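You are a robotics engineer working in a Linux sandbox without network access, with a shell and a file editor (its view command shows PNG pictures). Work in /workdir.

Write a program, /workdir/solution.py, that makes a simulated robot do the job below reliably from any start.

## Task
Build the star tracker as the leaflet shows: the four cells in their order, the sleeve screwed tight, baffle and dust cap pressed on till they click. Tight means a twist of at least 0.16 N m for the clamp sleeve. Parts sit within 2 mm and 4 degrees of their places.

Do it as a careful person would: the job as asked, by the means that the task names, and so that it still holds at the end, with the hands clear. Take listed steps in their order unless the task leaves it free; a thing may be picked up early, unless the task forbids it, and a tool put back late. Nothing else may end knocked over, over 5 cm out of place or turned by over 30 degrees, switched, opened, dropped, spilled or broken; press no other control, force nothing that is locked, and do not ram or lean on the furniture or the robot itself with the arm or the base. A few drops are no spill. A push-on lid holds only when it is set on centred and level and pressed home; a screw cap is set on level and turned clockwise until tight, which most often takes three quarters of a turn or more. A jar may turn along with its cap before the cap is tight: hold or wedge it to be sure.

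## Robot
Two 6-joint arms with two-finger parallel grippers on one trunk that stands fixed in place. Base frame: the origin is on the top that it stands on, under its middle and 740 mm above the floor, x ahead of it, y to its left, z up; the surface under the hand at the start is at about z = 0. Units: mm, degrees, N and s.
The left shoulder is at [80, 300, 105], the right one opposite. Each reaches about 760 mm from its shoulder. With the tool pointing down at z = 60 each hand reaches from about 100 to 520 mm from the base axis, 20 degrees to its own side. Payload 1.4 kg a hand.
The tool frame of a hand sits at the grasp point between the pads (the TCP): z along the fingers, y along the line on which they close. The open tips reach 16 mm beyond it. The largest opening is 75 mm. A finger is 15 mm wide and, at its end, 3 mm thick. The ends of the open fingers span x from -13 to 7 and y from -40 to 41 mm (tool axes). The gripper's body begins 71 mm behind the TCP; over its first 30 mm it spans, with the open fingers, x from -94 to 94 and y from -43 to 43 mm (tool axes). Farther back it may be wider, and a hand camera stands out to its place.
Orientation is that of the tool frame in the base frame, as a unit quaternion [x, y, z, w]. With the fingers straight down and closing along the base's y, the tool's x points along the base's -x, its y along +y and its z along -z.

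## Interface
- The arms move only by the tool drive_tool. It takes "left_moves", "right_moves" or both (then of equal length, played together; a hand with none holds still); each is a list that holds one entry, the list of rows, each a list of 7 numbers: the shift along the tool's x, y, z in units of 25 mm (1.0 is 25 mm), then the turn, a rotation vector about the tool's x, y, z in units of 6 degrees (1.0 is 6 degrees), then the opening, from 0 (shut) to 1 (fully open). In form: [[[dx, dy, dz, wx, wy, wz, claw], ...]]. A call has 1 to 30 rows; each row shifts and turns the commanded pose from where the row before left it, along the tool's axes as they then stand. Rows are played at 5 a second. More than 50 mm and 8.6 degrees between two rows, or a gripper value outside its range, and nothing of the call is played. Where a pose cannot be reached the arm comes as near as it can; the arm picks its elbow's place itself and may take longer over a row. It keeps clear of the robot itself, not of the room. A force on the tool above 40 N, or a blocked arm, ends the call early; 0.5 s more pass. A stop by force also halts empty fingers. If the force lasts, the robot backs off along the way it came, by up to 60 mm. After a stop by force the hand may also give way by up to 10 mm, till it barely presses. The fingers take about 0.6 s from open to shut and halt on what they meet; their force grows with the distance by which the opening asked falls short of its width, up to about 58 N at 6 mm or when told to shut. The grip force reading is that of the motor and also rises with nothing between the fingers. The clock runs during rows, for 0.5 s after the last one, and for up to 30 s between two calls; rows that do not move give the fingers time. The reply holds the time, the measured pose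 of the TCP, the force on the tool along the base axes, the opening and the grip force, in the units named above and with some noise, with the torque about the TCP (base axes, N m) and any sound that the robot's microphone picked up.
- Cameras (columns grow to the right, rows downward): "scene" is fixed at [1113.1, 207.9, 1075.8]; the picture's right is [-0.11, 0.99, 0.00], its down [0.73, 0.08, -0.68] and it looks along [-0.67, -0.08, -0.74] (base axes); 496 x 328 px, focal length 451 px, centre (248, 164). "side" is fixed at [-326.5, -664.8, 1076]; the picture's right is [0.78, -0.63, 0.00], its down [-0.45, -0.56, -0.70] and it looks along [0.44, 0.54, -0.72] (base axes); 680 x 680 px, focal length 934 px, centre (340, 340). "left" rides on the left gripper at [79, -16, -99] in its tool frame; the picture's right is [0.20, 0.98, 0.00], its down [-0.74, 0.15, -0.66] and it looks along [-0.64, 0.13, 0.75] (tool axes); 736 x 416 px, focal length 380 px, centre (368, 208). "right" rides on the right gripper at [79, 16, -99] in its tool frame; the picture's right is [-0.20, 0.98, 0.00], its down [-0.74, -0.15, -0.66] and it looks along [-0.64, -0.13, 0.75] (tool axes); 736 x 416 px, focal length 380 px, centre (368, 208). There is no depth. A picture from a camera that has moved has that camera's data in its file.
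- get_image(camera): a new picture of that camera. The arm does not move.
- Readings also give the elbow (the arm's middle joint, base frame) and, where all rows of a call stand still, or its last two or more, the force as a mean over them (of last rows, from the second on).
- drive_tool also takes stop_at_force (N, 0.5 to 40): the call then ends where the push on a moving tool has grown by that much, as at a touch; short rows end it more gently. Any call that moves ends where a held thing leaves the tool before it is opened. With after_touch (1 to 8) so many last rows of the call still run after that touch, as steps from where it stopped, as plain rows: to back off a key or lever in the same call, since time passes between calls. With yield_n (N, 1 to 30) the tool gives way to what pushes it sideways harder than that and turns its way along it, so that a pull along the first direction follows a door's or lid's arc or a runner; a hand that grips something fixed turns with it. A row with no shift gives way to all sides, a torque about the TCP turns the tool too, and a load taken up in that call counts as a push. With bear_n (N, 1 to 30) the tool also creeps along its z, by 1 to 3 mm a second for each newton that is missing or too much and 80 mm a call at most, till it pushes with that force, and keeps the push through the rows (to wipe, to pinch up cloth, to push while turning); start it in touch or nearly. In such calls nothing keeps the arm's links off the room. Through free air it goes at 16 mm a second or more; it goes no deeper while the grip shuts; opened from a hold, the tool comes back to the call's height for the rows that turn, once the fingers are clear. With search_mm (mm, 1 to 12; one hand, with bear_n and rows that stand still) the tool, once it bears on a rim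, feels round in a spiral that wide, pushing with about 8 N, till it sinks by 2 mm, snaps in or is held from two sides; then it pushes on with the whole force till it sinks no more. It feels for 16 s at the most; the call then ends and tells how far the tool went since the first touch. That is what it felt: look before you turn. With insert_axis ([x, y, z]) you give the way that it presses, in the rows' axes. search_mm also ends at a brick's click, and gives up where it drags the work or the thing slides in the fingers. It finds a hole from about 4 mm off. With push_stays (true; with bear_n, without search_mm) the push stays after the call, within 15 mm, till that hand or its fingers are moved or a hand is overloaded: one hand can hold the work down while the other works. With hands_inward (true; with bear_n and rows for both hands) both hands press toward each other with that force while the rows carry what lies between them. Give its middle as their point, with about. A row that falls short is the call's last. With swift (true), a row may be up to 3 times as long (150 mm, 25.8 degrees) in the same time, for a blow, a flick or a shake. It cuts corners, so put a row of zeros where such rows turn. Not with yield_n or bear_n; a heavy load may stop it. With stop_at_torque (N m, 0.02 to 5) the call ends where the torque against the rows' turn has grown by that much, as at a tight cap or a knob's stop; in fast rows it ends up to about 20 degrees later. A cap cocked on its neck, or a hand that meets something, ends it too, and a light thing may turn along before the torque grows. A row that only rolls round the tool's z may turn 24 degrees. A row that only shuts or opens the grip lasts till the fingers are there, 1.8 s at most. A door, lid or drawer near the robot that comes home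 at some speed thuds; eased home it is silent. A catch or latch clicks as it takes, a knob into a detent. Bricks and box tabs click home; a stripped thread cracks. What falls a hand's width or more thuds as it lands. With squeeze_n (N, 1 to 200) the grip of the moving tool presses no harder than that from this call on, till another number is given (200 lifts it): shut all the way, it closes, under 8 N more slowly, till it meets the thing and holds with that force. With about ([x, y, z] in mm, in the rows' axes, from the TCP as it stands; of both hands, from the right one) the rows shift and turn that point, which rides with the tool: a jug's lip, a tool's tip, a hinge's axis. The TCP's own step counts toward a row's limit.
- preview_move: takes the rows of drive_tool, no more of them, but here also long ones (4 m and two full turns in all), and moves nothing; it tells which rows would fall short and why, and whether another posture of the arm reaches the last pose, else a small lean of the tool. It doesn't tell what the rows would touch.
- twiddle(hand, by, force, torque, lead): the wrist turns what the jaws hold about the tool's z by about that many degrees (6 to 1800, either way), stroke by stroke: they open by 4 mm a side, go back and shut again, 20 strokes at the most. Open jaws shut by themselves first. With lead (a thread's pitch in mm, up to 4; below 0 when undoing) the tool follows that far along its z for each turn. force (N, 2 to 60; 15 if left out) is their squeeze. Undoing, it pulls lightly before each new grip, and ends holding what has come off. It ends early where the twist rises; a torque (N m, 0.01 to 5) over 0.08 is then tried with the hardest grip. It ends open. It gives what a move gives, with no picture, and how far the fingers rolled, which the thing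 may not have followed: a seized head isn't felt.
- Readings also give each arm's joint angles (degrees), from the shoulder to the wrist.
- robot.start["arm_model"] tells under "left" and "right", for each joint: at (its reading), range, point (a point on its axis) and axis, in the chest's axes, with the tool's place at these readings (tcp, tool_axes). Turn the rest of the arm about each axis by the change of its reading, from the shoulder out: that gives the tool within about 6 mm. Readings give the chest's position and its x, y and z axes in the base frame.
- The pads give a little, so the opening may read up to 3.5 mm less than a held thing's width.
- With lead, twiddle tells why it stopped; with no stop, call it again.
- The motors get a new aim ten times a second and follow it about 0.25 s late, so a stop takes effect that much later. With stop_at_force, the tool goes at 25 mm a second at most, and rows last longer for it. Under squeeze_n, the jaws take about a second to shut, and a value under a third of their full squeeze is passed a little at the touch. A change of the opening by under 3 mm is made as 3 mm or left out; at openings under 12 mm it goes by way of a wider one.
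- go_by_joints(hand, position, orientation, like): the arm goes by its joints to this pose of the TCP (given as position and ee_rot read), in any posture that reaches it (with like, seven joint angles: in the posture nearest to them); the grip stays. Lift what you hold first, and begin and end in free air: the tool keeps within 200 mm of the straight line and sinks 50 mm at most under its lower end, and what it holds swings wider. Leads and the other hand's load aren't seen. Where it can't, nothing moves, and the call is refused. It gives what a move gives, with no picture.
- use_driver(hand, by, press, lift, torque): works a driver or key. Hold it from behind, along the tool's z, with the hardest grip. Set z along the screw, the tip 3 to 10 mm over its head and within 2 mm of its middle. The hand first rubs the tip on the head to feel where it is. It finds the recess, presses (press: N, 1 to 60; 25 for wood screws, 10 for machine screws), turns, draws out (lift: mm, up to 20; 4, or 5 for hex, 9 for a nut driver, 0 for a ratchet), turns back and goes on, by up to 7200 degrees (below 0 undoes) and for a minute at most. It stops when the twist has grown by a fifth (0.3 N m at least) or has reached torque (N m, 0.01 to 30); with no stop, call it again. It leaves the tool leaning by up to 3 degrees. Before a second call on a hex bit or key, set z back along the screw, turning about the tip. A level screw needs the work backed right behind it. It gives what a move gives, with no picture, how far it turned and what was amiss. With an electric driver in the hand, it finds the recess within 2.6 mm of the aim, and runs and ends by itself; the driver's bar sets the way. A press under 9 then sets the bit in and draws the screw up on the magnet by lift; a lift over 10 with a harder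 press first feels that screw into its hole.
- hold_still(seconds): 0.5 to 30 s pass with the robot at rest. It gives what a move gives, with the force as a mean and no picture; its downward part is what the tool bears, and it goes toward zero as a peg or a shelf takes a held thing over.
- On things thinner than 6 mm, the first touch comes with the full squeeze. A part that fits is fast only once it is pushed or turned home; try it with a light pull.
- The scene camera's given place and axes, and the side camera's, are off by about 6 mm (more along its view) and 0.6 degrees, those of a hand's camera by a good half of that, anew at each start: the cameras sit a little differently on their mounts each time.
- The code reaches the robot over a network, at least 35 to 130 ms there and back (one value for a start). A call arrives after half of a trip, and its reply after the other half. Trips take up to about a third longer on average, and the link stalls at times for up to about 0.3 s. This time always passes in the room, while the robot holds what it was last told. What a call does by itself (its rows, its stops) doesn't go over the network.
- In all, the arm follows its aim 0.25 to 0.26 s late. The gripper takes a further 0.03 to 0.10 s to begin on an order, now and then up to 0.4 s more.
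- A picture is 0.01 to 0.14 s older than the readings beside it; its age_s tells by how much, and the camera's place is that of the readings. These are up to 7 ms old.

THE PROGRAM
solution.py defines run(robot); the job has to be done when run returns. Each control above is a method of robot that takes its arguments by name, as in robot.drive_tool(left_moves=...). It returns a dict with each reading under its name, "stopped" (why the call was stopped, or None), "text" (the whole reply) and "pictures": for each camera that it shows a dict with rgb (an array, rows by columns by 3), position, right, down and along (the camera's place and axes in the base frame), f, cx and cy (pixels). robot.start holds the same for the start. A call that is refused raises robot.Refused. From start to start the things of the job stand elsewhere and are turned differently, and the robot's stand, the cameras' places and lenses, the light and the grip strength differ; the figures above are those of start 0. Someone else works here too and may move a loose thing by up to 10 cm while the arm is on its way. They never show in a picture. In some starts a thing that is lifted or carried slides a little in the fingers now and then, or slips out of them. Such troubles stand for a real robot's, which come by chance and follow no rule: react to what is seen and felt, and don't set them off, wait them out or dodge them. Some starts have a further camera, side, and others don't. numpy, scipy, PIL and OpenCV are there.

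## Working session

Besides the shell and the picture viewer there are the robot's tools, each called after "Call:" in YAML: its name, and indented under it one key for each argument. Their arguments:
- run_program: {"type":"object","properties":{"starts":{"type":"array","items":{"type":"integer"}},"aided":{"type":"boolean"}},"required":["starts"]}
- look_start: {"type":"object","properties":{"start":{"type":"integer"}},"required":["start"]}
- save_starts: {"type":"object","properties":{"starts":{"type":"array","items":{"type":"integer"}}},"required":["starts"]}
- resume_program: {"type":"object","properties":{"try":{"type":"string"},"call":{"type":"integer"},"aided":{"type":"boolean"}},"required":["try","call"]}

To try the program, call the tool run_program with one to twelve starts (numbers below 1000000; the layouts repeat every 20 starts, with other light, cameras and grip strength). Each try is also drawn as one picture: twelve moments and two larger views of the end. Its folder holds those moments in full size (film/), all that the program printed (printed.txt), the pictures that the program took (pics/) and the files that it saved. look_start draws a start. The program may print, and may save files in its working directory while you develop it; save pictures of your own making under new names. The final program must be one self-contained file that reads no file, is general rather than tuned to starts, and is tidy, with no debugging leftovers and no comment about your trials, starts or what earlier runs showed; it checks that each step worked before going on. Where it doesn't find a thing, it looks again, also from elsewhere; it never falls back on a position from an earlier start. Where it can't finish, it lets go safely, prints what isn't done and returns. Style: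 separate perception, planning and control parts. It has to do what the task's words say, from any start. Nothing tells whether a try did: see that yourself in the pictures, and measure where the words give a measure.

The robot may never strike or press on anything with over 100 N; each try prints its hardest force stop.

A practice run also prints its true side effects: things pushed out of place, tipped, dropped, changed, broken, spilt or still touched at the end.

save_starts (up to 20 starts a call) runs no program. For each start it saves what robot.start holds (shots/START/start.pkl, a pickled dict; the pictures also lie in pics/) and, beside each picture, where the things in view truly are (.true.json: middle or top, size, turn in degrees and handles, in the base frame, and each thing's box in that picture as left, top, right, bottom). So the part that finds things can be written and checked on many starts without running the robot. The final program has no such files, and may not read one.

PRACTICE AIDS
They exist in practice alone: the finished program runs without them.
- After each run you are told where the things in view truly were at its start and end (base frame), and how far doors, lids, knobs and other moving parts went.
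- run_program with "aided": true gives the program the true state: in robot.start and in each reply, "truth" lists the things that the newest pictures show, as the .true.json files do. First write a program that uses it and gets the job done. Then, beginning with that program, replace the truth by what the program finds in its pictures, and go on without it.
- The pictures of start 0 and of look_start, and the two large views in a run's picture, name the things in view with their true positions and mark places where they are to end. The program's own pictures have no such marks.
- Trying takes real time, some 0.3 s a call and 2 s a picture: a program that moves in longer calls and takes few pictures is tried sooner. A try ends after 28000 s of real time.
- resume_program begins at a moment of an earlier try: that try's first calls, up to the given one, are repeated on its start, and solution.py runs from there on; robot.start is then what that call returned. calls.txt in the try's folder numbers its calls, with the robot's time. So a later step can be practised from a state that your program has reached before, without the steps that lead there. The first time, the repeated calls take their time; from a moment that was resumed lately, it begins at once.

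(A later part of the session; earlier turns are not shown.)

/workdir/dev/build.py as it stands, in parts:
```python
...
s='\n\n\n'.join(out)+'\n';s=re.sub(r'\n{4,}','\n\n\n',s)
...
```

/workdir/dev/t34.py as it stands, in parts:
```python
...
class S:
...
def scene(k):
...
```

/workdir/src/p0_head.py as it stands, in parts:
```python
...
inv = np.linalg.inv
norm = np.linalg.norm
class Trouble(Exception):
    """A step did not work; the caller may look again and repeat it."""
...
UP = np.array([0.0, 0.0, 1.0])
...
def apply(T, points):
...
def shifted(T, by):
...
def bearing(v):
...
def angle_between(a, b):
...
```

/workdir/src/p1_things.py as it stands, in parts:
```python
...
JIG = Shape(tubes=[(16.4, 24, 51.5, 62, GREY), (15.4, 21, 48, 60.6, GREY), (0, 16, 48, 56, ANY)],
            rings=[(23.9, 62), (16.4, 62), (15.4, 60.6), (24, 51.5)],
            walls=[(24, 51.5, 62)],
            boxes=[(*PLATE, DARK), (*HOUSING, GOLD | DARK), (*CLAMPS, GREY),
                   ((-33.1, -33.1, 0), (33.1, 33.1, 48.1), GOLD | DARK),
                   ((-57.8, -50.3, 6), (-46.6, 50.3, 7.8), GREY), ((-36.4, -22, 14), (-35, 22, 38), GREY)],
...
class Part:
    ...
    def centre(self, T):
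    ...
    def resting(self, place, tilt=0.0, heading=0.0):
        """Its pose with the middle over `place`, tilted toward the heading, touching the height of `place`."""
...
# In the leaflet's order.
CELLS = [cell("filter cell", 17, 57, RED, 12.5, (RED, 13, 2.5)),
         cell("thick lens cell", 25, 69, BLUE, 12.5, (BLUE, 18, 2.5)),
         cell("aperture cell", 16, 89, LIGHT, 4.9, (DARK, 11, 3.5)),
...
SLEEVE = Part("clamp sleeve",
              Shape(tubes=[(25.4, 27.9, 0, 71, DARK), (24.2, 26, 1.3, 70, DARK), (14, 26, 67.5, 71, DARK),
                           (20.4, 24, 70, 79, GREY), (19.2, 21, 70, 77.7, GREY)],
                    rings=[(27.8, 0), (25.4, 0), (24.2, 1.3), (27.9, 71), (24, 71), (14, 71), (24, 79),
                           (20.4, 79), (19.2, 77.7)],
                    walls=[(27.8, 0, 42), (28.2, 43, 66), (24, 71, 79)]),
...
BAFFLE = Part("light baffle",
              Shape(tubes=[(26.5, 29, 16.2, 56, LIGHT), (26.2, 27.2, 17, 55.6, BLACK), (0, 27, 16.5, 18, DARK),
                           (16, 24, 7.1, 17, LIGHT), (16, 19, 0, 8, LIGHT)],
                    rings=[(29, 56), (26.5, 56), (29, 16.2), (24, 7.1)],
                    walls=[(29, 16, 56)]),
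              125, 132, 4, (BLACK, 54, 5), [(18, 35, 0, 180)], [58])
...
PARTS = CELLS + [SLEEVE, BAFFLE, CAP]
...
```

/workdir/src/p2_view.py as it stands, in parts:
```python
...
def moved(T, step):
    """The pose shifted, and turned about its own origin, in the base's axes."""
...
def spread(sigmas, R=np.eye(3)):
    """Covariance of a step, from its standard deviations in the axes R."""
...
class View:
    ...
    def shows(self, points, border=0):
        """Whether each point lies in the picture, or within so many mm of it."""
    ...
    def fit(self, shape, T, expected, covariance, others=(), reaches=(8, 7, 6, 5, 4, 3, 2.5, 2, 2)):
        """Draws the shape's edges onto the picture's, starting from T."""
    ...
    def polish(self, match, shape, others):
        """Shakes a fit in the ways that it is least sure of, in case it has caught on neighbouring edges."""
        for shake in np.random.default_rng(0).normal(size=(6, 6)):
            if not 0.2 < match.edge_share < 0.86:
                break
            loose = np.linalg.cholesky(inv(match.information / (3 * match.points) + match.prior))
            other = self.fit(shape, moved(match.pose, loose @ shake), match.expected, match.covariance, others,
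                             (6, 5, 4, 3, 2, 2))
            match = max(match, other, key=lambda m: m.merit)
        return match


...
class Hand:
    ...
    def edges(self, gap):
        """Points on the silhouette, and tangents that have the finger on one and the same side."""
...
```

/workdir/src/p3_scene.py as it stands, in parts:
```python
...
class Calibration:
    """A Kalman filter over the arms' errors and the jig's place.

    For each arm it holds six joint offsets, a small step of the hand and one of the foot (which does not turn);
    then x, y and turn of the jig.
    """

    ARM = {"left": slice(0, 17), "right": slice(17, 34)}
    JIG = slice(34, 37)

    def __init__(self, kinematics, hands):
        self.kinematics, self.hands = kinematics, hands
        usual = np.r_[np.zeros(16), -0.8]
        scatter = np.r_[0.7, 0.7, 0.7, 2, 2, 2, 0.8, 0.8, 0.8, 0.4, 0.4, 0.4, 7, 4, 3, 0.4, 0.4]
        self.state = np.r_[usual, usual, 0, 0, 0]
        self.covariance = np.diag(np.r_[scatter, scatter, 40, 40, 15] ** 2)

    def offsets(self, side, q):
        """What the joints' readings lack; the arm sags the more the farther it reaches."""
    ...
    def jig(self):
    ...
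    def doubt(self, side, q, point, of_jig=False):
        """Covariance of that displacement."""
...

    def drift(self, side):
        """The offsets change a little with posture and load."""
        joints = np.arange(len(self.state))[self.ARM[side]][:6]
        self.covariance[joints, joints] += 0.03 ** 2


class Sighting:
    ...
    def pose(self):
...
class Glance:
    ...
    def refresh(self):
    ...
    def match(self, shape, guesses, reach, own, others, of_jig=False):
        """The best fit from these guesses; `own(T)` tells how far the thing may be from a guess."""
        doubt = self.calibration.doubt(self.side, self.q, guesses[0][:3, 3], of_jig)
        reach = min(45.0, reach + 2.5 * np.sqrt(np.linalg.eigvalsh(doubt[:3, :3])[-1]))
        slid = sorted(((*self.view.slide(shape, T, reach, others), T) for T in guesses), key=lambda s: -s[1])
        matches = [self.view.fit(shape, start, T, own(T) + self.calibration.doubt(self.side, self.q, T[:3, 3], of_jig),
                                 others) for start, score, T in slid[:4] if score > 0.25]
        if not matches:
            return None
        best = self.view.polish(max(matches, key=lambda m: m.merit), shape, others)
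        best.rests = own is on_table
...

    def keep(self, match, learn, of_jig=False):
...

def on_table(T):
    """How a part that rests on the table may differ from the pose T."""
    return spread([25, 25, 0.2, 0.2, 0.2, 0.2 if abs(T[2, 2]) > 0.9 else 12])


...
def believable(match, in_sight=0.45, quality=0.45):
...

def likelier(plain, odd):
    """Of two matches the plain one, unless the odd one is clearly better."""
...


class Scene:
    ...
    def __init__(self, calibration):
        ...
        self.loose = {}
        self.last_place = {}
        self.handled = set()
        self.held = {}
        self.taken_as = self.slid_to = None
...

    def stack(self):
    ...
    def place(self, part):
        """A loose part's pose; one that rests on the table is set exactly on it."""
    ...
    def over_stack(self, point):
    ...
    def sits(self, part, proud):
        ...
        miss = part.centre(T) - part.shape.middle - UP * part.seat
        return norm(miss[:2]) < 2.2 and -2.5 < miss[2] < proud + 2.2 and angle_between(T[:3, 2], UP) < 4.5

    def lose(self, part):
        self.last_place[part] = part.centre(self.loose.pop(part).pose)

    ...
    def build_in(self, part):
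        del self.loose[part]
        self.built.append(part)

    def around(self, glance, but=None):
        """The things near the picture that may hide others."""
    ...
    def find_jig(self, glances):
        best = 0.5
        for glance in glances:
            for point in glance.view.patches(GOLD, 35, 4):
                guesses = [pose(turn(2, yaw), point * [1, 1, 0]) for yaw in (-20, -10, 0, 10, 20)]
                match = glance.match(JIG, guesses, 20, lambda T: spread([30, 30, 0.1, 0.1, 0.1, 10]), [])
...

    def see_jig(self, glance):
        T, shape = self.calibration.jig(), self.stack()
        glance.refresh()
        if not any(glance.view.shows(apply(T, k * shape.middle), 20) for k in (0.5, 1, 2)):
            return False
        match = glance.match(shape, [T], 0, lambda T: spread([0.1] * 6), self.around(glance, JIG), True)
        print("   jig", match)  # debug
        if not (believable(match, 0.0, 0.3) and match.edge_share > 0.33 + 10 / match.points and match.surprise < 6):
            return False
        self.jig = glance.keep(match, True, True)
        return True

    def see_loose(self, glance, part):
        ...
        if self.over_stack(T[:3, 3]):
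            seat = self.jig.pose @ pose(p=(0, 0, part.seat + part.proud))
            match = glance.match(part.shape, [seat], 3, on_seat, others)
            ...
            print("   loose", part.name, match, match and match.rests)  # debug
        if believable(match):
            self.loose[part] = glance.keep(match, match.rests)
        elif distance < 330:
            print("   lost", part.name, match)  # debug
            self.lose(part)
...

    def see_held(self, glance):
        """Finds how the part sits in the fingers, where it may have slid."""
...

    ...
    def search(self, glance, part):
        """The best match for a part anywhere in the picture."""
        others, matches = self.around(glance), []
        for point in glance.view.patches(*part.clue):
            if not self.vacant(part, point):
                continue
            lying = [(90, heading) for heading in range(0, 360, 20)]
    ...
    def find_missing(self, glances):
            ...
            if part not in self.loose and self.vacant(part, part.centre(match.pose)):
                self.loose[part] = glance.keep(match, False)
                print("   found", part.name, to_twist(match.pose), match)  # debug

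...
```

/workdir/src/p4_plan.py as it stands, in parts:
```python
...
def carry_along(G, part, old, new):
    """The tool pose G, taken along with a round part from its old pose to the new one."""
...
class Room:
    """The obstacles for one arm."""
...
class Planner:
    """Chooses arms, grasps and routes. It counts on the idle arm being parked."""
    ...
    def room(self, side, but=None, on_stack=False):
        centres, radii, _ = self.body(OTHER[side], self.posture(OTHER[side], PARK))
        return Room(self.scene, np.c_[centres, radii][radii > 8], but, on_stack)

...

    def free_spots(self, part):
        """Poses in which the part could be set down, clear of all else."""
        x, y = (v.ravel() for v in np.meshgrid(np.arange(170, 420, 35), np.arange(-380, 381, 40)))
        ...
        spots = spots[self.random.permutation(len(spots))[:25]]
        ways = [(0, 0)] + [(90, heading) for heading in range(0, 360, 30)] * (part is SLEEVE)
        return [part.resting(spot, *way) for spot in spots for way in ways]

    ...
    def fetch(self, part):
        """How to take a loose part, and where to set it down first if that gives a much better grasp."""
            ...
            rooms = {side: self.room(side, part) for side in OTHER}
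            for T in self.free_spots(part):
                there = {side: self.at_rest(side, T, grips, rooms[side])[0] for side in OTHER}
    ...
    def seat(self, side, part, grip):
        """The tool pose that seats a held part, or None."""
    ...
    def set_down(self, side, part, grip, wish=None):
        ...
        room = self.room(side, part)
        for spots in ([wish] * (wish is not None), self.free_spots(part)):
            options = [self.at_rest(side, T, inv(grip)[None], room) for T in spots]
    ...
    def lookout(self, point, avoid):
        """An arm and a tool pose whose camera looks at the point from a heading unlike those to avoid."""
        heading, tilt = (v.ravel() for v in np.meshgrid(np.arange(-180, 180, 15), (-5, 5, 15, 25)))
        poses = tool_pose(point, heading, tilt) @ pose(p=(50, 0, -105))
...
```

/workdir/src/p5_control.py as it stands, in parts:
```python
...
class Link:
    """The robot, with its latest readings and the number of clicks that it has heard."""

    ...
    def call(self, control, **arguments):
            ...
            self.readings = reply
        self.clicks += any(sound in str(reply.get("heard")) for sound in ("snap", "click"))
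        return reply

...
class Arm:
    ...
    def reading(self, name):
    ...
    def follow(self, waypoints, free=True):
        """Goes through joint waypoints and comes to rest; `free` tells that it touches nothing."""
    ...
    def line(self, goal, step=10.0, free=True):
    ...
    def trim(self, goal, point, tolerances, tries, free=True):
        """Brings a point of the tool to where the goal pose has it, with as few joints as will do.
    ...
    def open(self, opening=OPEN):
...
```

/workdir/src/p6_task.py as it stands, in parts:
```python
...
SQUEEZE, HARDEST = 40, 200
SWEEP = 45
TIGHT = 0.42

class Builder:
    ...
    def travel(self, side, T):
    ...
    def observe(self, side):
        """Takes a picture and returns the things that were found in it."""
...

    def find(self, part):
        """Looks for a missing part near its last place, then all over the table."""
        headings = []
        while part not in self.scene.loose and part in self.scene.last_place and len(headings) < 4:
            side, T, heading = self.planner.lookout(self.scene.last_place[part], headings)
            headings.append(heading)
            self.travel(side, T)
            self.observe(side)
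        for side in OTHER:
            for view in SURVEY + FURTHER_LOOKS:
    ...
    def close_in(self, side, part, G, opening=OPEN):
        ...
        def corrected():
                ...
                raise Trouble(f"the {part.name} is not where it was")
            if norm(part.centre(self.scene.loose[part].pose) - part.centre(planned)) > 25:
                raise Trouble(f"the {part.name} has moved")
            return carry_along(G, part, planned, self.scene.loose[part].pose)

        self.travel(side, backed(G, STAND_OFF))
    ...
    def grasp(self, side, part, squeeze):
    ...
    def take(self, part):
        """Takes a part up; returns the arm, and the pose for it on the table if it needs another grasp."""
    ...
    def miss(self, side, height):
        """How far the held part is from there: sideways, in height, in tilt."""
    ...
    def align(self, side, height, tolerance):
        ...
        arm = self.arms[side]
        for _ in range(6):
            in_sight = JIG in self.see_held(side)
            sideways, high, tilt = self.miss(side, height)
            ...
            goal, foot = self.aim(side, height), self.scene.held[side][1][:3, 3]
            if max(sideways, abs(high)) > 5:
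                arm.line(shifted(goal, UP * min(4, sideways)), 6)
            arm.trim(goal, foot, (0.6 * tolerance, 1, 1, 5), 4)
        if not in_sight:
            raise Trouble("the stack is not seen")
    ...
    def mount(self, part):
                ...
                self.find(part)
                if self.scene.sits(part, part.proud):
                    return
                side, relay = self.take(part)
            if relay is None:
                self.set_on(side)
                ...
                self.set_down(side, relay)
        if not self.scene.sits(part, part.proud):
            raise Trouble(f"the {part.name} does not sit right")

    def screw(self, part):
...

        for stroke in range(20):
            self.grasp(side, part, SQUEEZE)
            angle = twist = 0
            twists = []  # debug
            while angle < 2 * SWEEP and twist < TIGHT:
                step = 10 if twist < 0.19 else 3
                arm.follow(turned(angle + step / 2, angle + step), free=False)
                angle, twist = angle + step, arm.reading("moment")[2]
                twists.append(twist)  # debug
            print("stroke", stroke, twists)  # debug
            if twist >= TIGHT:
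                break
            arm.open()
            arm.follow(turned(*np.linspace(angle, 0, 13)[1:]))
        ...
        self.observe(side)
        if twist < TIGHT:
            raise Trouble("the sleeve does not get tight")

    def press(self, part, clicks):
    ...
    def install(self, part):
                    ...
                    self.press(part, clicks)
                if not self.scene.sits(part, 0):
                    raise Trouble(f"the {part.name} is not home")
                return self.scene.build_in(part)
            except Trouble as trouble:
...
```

```bash
cd /workdir; cat > dev/ed.py <<'E'
def sub(f,a,b):
    f='/workdir/src/'+f;s=open(f).read();assert s.count(a)==1,(f,a,s.count(a));open(f,'w').write(s.replace(a,b))
E
cd dev; python3 - <<'E'
from ed import sub
f='p2_view.py'
sub(f,'''        """Shakes a fit in the ways that it is least sure of, in case it has caught on neighbouring edges."""
        for shake in np.random.default_rng(0).normal(size=(6, 6)):
            if not 0.2 < match.edge_share < 0.86:
                break
            loose = np.linalg.cholesky(inv(match.information / (3 * match.points) + match.prior))
            other = self.fit(shape, moved(match.pose, loose @ shake), match.expected, match.covariance, others,
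                             (6, 5, 4, 3, 2, 2))
            match = max(match, other, key=lambda m: m.merit)
        return match
''','''        """Shakes a fit, in case it has caught on neighbouring edges; the harder the less of the thing is seen."""
        for count, shake in enumerate(np.random.default_rng(0).normal(size=(6 if match.points > 160 else 18, 6))):
            if not 0.2 < match.edge_share < 0.86:
                break
            if count < 6:
                step = np.linalg.cholesky(inv(match.information / (3 * match.points) + match.prior)) @ shake
            else:
                step = shake * [2.5, 2.5, 2.5, 0, 0, 0]
            other = self.fit(shape, moved(match.pose, step), match.expected, match.covariance, others,
                             (6, 5, 4, 3, 2, 2))
            match = max(match, other, key=lambda m: m.merit)
        return match
''')
f='p3_scene.py'
sub(f,'''        scatter = np.r_[0.7, 0.7, 0.7, 2, 2, 2, 0.8, 0.8, 0.8, 0.4, 0.4, 0.4, 7, 4, 3, 0.4, 0.4]
        self.state = np.r_[usual, usual, 0, 0, 0]
        self.covariance = np.diag(np.r_[scatter, scatter, 40, 40, 15] ** 2)
''','''        self.state = np.r_[usual, usual, 0, 0, 0]
        self.covariance = np.diag(np.r_[self.SCATTER, self.SCATTER, 40, 40, 15] ** 2)
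''')
sub(f,'''    JIG = slice(34, 37)
''','''    JIG = slice(34, 37)
    SCATTER = np.r_[0.7, 0.7, 0.7, 2.2, 2, 2.2, 0.8, 0.8, 0.8, 0.4, 0.4, 0.4, 7, 4, 3, 0.4, 0.4]
''')
sub(f,'''    def drift(self, side):''','''    def reopen(self, side):
        """Doubts all that was learnt of this arm."""
        self.covariance[self.ARM[side], self.ARM[side]] += np.diag(self.SCATTER ** 2)

    def drift(self, side):''')
sub(f,'''        matches = [self.view.fit(shape, start, T, own(T) + self.calibration.doubt(self.side, self.q, T[:3, 3], of_jig),
                                 others) for start, score, T in slid[:4] if score > 0.25]
''','''        starts = [(start, T) for start, score, T in slid[:4] if score > 0.25]
        starts += [(T, T) for T in guesses if len(guesses) == 1 and reach < 8]
        matches = [self.view.fit(shape, start, T, own(T) + self.calibration.doubt(self.side, self.q, T[:3, 3], of_jig),
                                 others) for start, T in starts]
''')
sub(f,'''    def see_jig(self, glance):
        T, shape = self.calibration.jig(), self.stack()
        glance.refresh()
        if not any(glance.view.shows(apply(T, k * shape.middle), 20) for k in (0.5, 1, 2)):
            return False
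        match = glance.match(shape, [T], 0, lambda T: spread([0.1] * 6), self.around(glance, JIG), True)
        print("   jig", match)  # debug
        if not (believable(match, 0.0, 0.3) and match.edge_share > 0.33 + 10 / match.points and match.surprise < 6):
            return False
        self.jig = glance.keep(match, True, True)
        return True
''','''    def match_jig(self, glance, reach=0):
        T, shape = self.calibration.jig(), self.stack()
        glance.refresh()
        if any(glance.view.shows(apply(T, k * shape.middle), 20) for k in (0.5, 1, 2)):
            return glance.match(shape, [T], reach, fixed, self.around(glance, JIG), True)

    def see_jig(self, glance):
        """Corrects the calibration by the jig; a clear sight of it overrules what was learnt before."""
        match = self.match_jig(glance)
        if match and (clarity(match) < 0 or match.surprise > 4.5):
            wide = self.match_jig(glance, 18)
            print("   jig?", match, wide)  # debug
            if clarity(wide) > 25 and wide.surprise > 4.5:
                self.calibration.reopen(glance.side)
                match = self.match_jig(glance)
        if match: print("   jig", match)  # debug
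        if not believable(match, 0.0, 0.3) or match.edge_share < 0.33 + 10 / match.points or match.surprise > 6:
            return False
        self.jig = glance.keep(match, match.edge_share > 0.5, True)
        return True
''')
sub(f,'''def on_table(T):''','''def fixed(T):
    """How the jig may differ from the pose T."""
    return spread([0.1] * 6)


def on_table(T):''')
sub(f,'''    """How a part that rests on the table may differ from the pose T."""''','''    """The same for a part that rests on the table."""''')
sub(f,'''def likelier(''','''def clarity(match):
    """By how many edge points a match is better than a chance one."""
    return match.points * (match.edge_share * match.colour_share - 0.48) if match else -np.inf


def likelier(''')
sub(f,'''            for glance in glances:
                self.see_jig(glance)
            self.find_missing(glances)''','''            for glance in sorted(glances, key=lambda glance: -clarity(self.match_jig(glance, 10))):
                self.see_jig(glance)
            self.find_missing(glances)''')
sub(f,'''        return norm(miss[:2]) < 2.2 and -2.5 < miss[2] < proud + 2.2''','''        return norm(miss[:2]) < 3.5 and -7 < miss[2] < proud + 2.2''')
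sub(f,"pose(p=(0, 0, part.seat + part.proud))","pose(p=(0, 0, part.seat + part.proud / 2))")
sub(f,'''        if believable(match):
            self.loose[part] = glance.keep(match, match.rests)
''','''        if believable(match):
            match = self.right_way_round(glance, part, match, others)
            self.loose[part] = glance.keep(match, match.rests)
''')
sub(f,'''    def see_held(self, glance):''','''    def right_way_round(self, glance, part, match, others):
        """A lying part looks much the same end for end; the pictures vote until one way has a clear lead."""
        if abs(match.pose[2, 2]) > 0.5 or self.lead[part] > 0.8:
            return match
        turned = part.resting(part.centre(match.pose) * [1, 1, 0], 90, bearing(-match.pose[:3, 2]))
        rival = glance.match(part.shape, [turned], 10, on_table, others)
        self.lead[part] += match.merit - (rival.merit if rival else 0)
        print("   ends", part.name, match, rival, round(self.lead[part], 2))  # debug
        if self.lead[part] < 0:
            match, self.lead[part] = rival, -self.lead[part]
        return match

    def doubtful(self, part):
        """Whether the part is missing, or lies so that its ends have not been told apart."""
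        return part not in self.loose or abs(self.loose[part].pose[2, 2]) < 0.5 and self.lead[part] < 0.2

    def see_held(self, glance):''')
sub(f,'''                self.loose[part] = glance.keep(match, False)
''','''                self.lead[part] = 0
                match = self.right_way_round(glance, part, match, self.around(glance))
                self.loose[part] = glance.keep(match, False)
''')
sub(f,'''        self.last_place = {}
''','''        self.last_place = {}
        self.lead = dict.fromkeys(PARTS, 0)
''')
sub(f,'''    def lose(self, part):''','''    def whereabouts(self, part):
        return part.centre(self.loose[part].pose) if part in self.loose else self.last_place.get(part)

    def lose(self, part):''')
f='p4_plan.py'
sub(f,"return Room(self.scene, np.c_[centres, radii][radii > 8], but, on_stack)","return Room(self.scene, np.c_[centres, radii + 20 * (radii > 39)][radii > 8], but, on_stack)")
sub(f,"(-5, 5, 15, 25)))","(-5, 5, 15, 25, 40)))")
f='p5_control.py'
sub(f,'''        self.clicks += any(sound in str(reply.get("heard")) for sound in ("snap", "click"))
''','''        heard = str(reply.get("heard"))
        self.clicks += ("snap" in heard or "click" in heard) - ("pop" in heard)
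''')
sub(f,"with its latest readings and the number of clicks that it has heard.","with its latest readings and the number of catches that it has heard take and not pop out again.")
f='p6_task.py'
sub(f,'''        """Looks for a missing part near its last place, then all over the table."""
        headings = []
        while part not in self.scene.loose and part in self.scene.last_place and len(headings) < 4:
            side, T, heading = self.planner.lookout(self.scene.last_place[part], headings)
            headings.append(heading)
            self.travel(side, T)
            self.observe(side)
''','''        """Looks for a missing part near its last place, then all over the table."""
        if self.scene.whereabouts(part) is not None:
            self.look_at(part, 4, lambda: not self.scene.doubtful(part))
''')
sub(f,'''    def find(self, part):''','''    def look_at(self, part, most, content):
        """Looks at the part's place from one side after another until `content()`, and returns that."""
        headings = []
        while not content() and len(headings) < most:
            side, T, heading = self.planner.lookout(self.scene.whereabouts(part), headings)
            headings.append(heading)
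            self.travel(side, T)
            self.observe(side)
        return content()

    def sits(self, part, proud):
        """Whether the part sits on the stack; it takes more than one look to deny that of one that is near."""
        near = self.scene.whereabouts(part) is not None and self.scene.over_stack(self.scene.whereabouts(part))
        return near and self.look_at(part, 2, lambda: self.scene.sits(part, proud))

    def find(self, part):''')
sub(f,'''            if norm(part.centre(self.scene.loose[part].pose) - part.centre(planned)) > 25:
                raise Trouble(f"the {part.name} has moved")
            return carry_along(G, part, planned, self.scene.loose[part].pose)
''','''            T = self.scene.loose[part].pose
            if norm(part.centre(T) - part.centre(planned)) > 25 or angle_between(T[:3, 2], planned[:3, 2]) > 25:
                raise Trouble(f"the {part.name} has moved")
            return carry_along(G, part, planned, T)
''')
sub(f,'''            if max(sideways, abs(high)) > 5:
                arm.line(shifted(goal, UP * min(4, sideways)), 6)
            arm.trim(goal, foot, (0.6 * tolerance, 1, 1, 5), 4)
''','''            if sideways > 5:
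                arm.line(shifted(goal, UP * max(high, 8)), 6)
                continue
            if abs(high) > 5:
                arm.line(shifted(goal, UP * min(4, sideways)), 6)
            arm.trim(goal, foot, (0.6 * tolerance, 1, 1, 5), 4)
''')
sub(f,'''        for _ in range(6):
            in_sight''','''        for _ in range(7):
            in_sight''')
sub(f,'''                if self.scene.sits(part, part.proud):
                    return
                side, relay = self.take(part)
''','''                if self.sits(part, part.proud):
                    return
                self.find(part)
                side, relay = self.take(part)
''')
sub(f,'''        if not self.scene.sits(part, part.proud):
            raise Trouble(f"the {part.name} does not sit right")''','''        if not self.sits(part, part.proud):
            raise Trouble(f"the {part.name} does not sit right")''')
sub(f,'''                if not self.scene.sits(part, 0):
                    raise Trouble(f"the {part.name} is not home")
''','')
sub(f,'''        for stroke in range(20):
            self.grasp(side, part, SQUEEZE)
            angle = twist = 0
            twists = []  # debug
            while angle < 2 * SWEEP and twist < TIGHT:
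                step = 10 if twist < 0.19 else 3
                arm.follow(turned(angle + step / 2, angle + step), free=False)
                angle, twist = angle + step, arm.reading("moment")[2]
                twists.append(twist)  # debug
            print("stroke", stroke, twists)  # debug
            if twist >= TIGHT:
                break
''','''        twists = [SNUG]
        for stroke in range(20):
            self.grasp(side, part, SQUEEZE)
            angle = 0
            while angle < 2 * SWEEP and twists[-1] < TIGHT:
                step = 10 if max(twists[-2:]) < SNUG else 2.5
                arm.follow(turned(angle + step / 2, angle + step), free=False)
                angle += step
                twists.append(arm.reading("moment")[2])
            print("stroke", stroke, twists[-14:])  # debug
            if twists[-1] >= TIGHT:
                break
''')
sub(f,'''        if twist < TIGHT:
            raise Trouble("the sleeve does not get tight")
''','''        if twists[-1] < TIGHT:
            raise Trouble("the sleeve does not get tight")
        if not self.sits(part, 0):
            raise Trouble("the sleeve has jammed above its seat")
''')
sub(f,"TIGHT = 0.42","SNUG, TIGHT = 0.19, 0.42")
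f='p3_scene.py'
sub(f,"        del self.loose[part]\n","        self.loose.pop(part, None)\n")
E
cd ..; python3 dev/build.py; cd dev; export OMP_NUM_THREADS=1 OPENBLAS_NUM_THREADS=1; cat t34.py | head -40; python3 rp.py 026_start77 "[66,67]" 1; python3 rp.py 026_start75 "[35,38,75,76,98,101]"; python3 rp.py 026_start72 "[13,14]"
```

```text
1970 lines
from common import *
from p4_plan import *
L=pickle.load(open('layouts.pkl','rb'));c,X=pickle.load(open('cal20.pkl','rb'))
YAW=pickle.load(open('yaws.pkl','rb'))
class S:
    def __init__(s,T): s.pose=T
def scene(k):
    cal=Calibration(KIN,{s:Hand(M0[s]) for s in M0});cal.state[24:]=X[k,24:];sc=Scene(cal);sc.jig=1;tr=L[k]
    for p in PARTS:
        t=tr[p.name];sc.loose[p]=S(p.resting(np.r_[t['centre'][:2],0],*((90,YAW[k]) if p is SLEEVE else (0,0))))
    lf=tr['leaflet'];R=turn(2,lf['yaw']+90);sc.leaflet=pose(R,np.r_[lf['centre'][:2],0]-R[:,0]*96.5);return sc
if __name__=='__main__':
  import io,contextlib
  for k in range(int(sys.argv[1]),20,2):
    sc=scene(k);P=Planner(sc);o=[];t0=time.time()
    for p in PARTS:
        f=io.StringIO()
        try:
          with contextlib.redirect_stdout(f):
            side,G,gap,relay=P.fetch(p);T=sc.place(p);grip=inv(G)@T;J=lambda T:sc.calibration.joints(side,T)
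            P.route(side,P.posture(side,PARK),J(backed(G,60)),75,None);del sc.loose[p]
            if relay is None:
                H=P.seat(side,p,grip);P.route(side,J(shifted(G,UP*45)),J(shifted(H,UP*(p.rim-p.seat+HOVER))),50,(p,grip))
            sc.built.append(p)
            if p in(SLEEVE,BAFFLE,CAP):P.on_axis(p,45*(p is SLEEVE))
        except Trouble as e: o.append(str(e));continue
        t=f.getvalue().split('\n');cost=float(t[0].split('float64(')[1].split(')')[0]);ang=[l for l in t if 'angle' in l][0].split()[1]
        o.append(f"{side[0]}{cost:.0f}@{ang}"+'n'*(gap<75)+('R' if relay is not None else '')+''.join('~'+l.split()[2] for l in t if l.startswith('route') and float(l.split()[2])<0)+''.join(f'({l.split()[1][0]}{float(l.split()[2]):.0f})' for l in t if l.startswith('best_of')))
    print(f'{k:2d}',f'{time.time()-t0:.0f}s',*o,flush=True)
pic 66
   jig [n111 sight0.25 e0.72 c0.96 s2.5]
   loose light baffle [n213 sight1.00 e0.93 c0.98 s1.1] False
pic 67
   jig [n115 sight0.27 e0.97 c1.00 s4.4]
   loose light baffle [n226 sight1.00 e0.92 c0.97 s0.8] False
pic 35
   jig? [n467 sight0.85 e0.82 c0.98 s5.6] [n466 sight0.84 e0.83 c0.98 s5.6]
   jig [n466 sight0.85 e0.83 c0.98 s1.8]
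pic 38
   held [n163 sight0.84 e0.82 c0.98 s0.7]
   jig? [n256 sight0.40 e0.85 c0.94 s8.7] [n256 sight0.40 e0.85 c0.94 s8.7]
   jig [n259 sight0.40 e0.86 c0.96 s2.0]
pic 75
   jig? [n7 sight0.03 e0.14 c0.23 s0.0] [n8 sight0.03 e0.12 c0.22 s4.4]
   jig [n7 sight0.03 e0.14 c0.23 s0.0]
   loose clamp sleeve [n124 sight0.83 e0.93 c1.00 s1.0] False
pic 76
   jig? [n210 sight0.54 e0.51 c0.93 s5.7] [n210 sight0.54 e0.50 c0.93 s5.7]
   jig [n210 sight0.54 e0.51 c0.93 s5.7]
   loose clamp sleeve [n325 sight0.95 e0.90 c1.00 s0.6] False
pic 98
   jig? [n80 sight0.14 e0.51 c0.88 s1.5] [n80 sight0.14 e0.50 c0.88 s1.5]
   jig [n80 sight0.14 e0.51 c0.88 s1.5]
   loose dust cap [n169 sight1.00 e0.85 c0.99 s0.4] False
pic 101
   jig [n87 sight0.15 e0.49 c0.97 s1.9]
   loose dust cap [n167 sight1.00 e0.89 c0.98 s0.2] False
pic 13
   held [n182 sight0.85 e0.92 c1.00 s0.3]
   jig [n277 sight0.74 e0.92 c0.95 s1.7]
   loose clamp sleeve [n278 sight0.78 e0.42 c0.96 s0.9] False
pic 14
   held [n183 sight0.86 e0.93 c1.00 s0.3]
   jig [n233 sight0.73 e0.76 c0.94 s1.0]
   ends clamp sleeve [n240 sight0.63 e0.47 c0.98 s0.3] [n174 sight0.60 e0.81 c0.98 s0.5] -0.33
```

```bash
cd /workdir/dev; export OMP_NUM_THREADS=1 OPENBLAS_NUM_THREADS=1; python3 - <<'E'
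from ed import sub
f='p3_scene.py'
sub(f,"if match and (clarity(match) < 0 or match.surprise > 4.5):","if match and match.points > 80 and (clarity(match) < 0 or match.surprise > 4.5):")
sub(f,'''            seat = self.jig.pose @ pose(p=(0, 0, part.seat + part.proud / 2))
            match = glance.match(part.shape, [seat], 3, on_seat, others)
''','''            match = glance.match(part.shape, [self.seat(part)], 3, on_seat, others)
''')
sub(f,'''    def sits(self, part, proud):''','''    def seat(self, part):
        return self.jig.pose @ pose(p=(0, 0, part.seat + part.proud / 2))

    def sits(self, part, proud):''')
sub(f,'''        others, matches = self.around(glance), []
''','''        others, matches = self.around(glance), []
        if part in self.handled and glance.view.shows(part.centre(self.seat(part))):
            matches.append(glance.match(part.shape, [self.seat(part)], 3, on_seat, others))
''')
E
sed -i 's/def __init__(s,T): s.pose=T/def __init__(s,T): s.pose=T;s.on_table=True/; s/cal.state\[24:\]=X\[k,24:\]/cal.state[34:]=X[k,24:]/' t34.py; (python3 t34.py 0 > t34a.txt 2>&1 &  python3 t34.py 1 > t34b.txt 2>&1; wait); sort -n t34a.txt t34b.txt
```

```text
 0 8s r16@-21 r1@21 l0@14 r1@28 r44@-91R(l1) r1@28(l2) l1@35(l4)
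 1 2s l4@14 r0@14 r1@28 r1@21 l13@-49(r1) l1@28(r3) l2@35(r4)
 2 3s r5@14 l2@14 l1@21 l14@35 r13@-49(r1) r2@28(r3) r1@42(r4)
 3 9s r4@14 r16@-21n r2@21 r1@21 l45@-98R(r1) r1@28(r2) r1@35(r4)
 4 2s r5@14 r13@-21 r0@14 r1@21 l20@63(r1) r1@28(r2) r1@35(r3)
 5 8s r4@14 l3@35 l1@21 r1@21 linf@105R(r1) r1@28(r3) r1@35(r4)
 6 10s r4@14 r0@14 r0@14 r1@21 linf@-49R(r1) r39@-7R(r2) r3@35(r3)
 7 8s l8@42 r0@14 r1@14 r2@21 r25@70(r1) r1@28(r2) r1@35(r3)
 8 8s l4@14 l0@14 l2@28 r1@21 rinf@84R(l2) r1@28(l3) l3@35(l4)
 9 9s l5@21 r0@14 r0@14 r1@21 r70@56nR(r1) r2@28(r3) l3@35(r4)
10 8s r5@14 r1@21 l1@21 r1@21 r24@-70(l2) r1@28(l3) l2@35(l4)
11 8s r4@14 r1@14 l1@21 r1@21 rinf@98R(l2) l1@28(l3) r2@42(l4)
12 2s r4@14 l1@21 l1@21 r1@21 l13@56(r1) r1@28(r3) l3@35(r4)
13 8s r4@14 l1@14 r1@14 r1@21 linf@91R(r2) r1@28(r3) l2@35(r4)
14 2s r5@14 r0@14 l2@28 r31@14 l13@63(r1) r2@28(r3) l1@35(r4)
15 2s r10@-7 r1@21 r0@14 r10@35n l16@63(r2) r1@28(r3) r1@35(r4)
16 2s l4@14 l0@14 l2@14 r1@21 l12@-49(l2) r2@28(l3) l1@35(l4)
17 2s r5@14 l1@14 l1@21 r2@21 l19@-70(r2) r1@28(r3) r2@35(r4)
18 8s r4@14 r1@21 r1@14 r1@21 l25@70(r1) r1@28(r2) r2@35(r4)
19 2s r4@14 r0@14 r1@28 r2@21 r13@-49(r1) l27@49(r2) r2@35(r3)
```

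```bash
cd /workdir/dev; export OMP_NUM_THREADS=1 OPENBLAS_NUM_THREADS=1; python3 - <<'E'
from ed import sub
f='p4_plan.py'
sub(f,'''    def free_spots(self, part):
        """Poses in which the part could be set down, clear of all else."""''','''    def free_spots(self, part, lying):
        """Poses in which the part could be set down, clear of all else: upright, or also on its side."""''')
sub(f,"* (part is SLEEVE)\n","* lying\n")
sub(f,"for T in self.free_spots(part):","for T in self.free_spots(part, self.scene.place(part)[2, 2] < 0.5):")
sub(f,"for spots in ([wish] * (wish is not None), self.free_spots(part)):","for spots in ([wish] * (wish is not None), self.free_spots(part, part is SLEEVE), self.free_spots(part, True)):")
E
cat > t57.py <<'E'
from t34 import *
import io,contextlib
for name,ways in [('filter cell',[(180,0),(90,0),(90,100),(90,200)]),('thick lens cell',[(180,0),(90,180)]),('clamp sleeve',[(0,0),(180,0)]),('light baffle',[(180,0),(90,0),(90,120),(90,240)]),('dust cap',[(180,0)])][int(sys.argv[1])::2]:
  for way in ways:
    sc=scene(12);P=Planner(sc);p=[p for p in PARTS if p.name==name][0]
    for b in PARTS[:PARTS.index(p)]: del sc.loose[b];sc.built.append(b)
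    sc.loose[p]=S(p.resting(np.array([290.,-200,0]) if name!='filter cell' else np.array([250.,230,0]),*way))
    if name in('thick lens cell','clamp sleeve'):sc.loose[BAFFLE]=S(BAFFLE.resting(np.array([200.,450,0])))
    f=io.StringIO();t0=time.time()
    try:
        with contextlib.redirect_stdout(f): r=P.fetch(p)
    except Trouble as e: r=e
    print(name,way,round(time.time()-t0),f.getvalue().replace('np.float64','').replace('np.int64','').replace('\n',' ')[:220], r if isinstance(r,Trouble) else '',flush=True)
E
(python3 t57.py 0 > t34a.txt 2>&1 &  python3 t57.py 1 > t34b.txt 2>&1; wait); cat t34a.txt t34b.txt
```

```text
filter cell (180, 0) 0 fetch filter cell ((inf), 'left', (0))  no way to take the filter cell
filter cell (90, 0) 0 fetch filter cell ((25.572120720224994), 'left', (35))    angle 70 75.0 [-13.11  19.56 110.86  69.86  -4.62 -12.28]  
filter cell (90, 100) 0 fetch filter cell ((8.18948428545244), 'left', (33))    angle 56 75.0 [ 22.78  -6.05 146.87  48.56 -32.74 -74.76]  
filter cell (90, 200) 0 fetch filter cell ((17.664831599108503), 'left', (34))    angle 63 57.0 [-59.71 -10.69 147.33  53.44  28.52 101.53]  
clamp sleeve (0, 0) 0 fetch clamp sleeve ((0.7759274801922009), 'right', (71))    angle 21 75.0 [ 22.51 -12.68 133.25  38.84   2.96  -6.89]  
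Traceback (most recent call last):
  File "/workdir/dev/t57.py", line 11, in <module>
    with contextlib.redirect_stdout(f): r=P.fetch(p)
                                          ~~~~~~~^^^
  File "/workdir/src/p4_plan.py", line 227, in fetch
    for T in self.free_spots(part, self.scene.place(part)[2, 2] < 0.5):
             ~~~~~~~~~~~~~~~^^^^^^^^^^^^^^^^^^^^^^^^^^^^^^^^^^^^^^^^^^
  File "/workdir/src/p4_plan.py", line 201, in free_spots
    ways = [(0, 0)] + [(90, heading) for heading in range(0, 360, 30)] * lying
                      ~~~~~~~~~~~~~~~~~~~~~~~~~~~~~~~~~~~~~~~~~~~~~~~~~^~~~~~~
TypeError: can't multiply sequence by non-int of type 'numpy.bool'
thick lens cell (180, 0) 0 fetch thick lens cell ((inf), 'left', (0))  no way to take the thick lens cell
thick lens cell (90, 180) 0 fetch thick lens cell ((14.229147403125253), 'left', (35))    angle 70 57.0 [-74.5   44.99  71.06  43.68  14.62 105.26]  
Traceback (most recent call last):
  File "/workdir/dev/t57.py", line 11, in <module>
    with contextlib.redirect_stdout(f): r=P.fetch(p)
                                          ~~~~~~~^^^
  File "/workdir/src/p4_plan.py", line 227, in fetch
    for T in self.free_spots(part, self.scene.place(part)[2, 2] < 0.5):
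             ~~~~~~~~~~~~~~~^^^^^^^^^^^^^^^^^^^^^^^^^^^^^^^^^^^^^^^^^^
  File "/workdir/src/p4_plan.py", line 201, in free_spots
    ways = [(0, 0)] + [(90, heading) for heading in range(0, 360, 30)] * lying
                      ~~~~~~~~~~~~~~~~~~~~~~~~~~~~~~~~~~~~~~~~~~~~~~~~~^~~~~~~
TypeError: can't multiply sequence by non-int of type 'numpy.bool'
```

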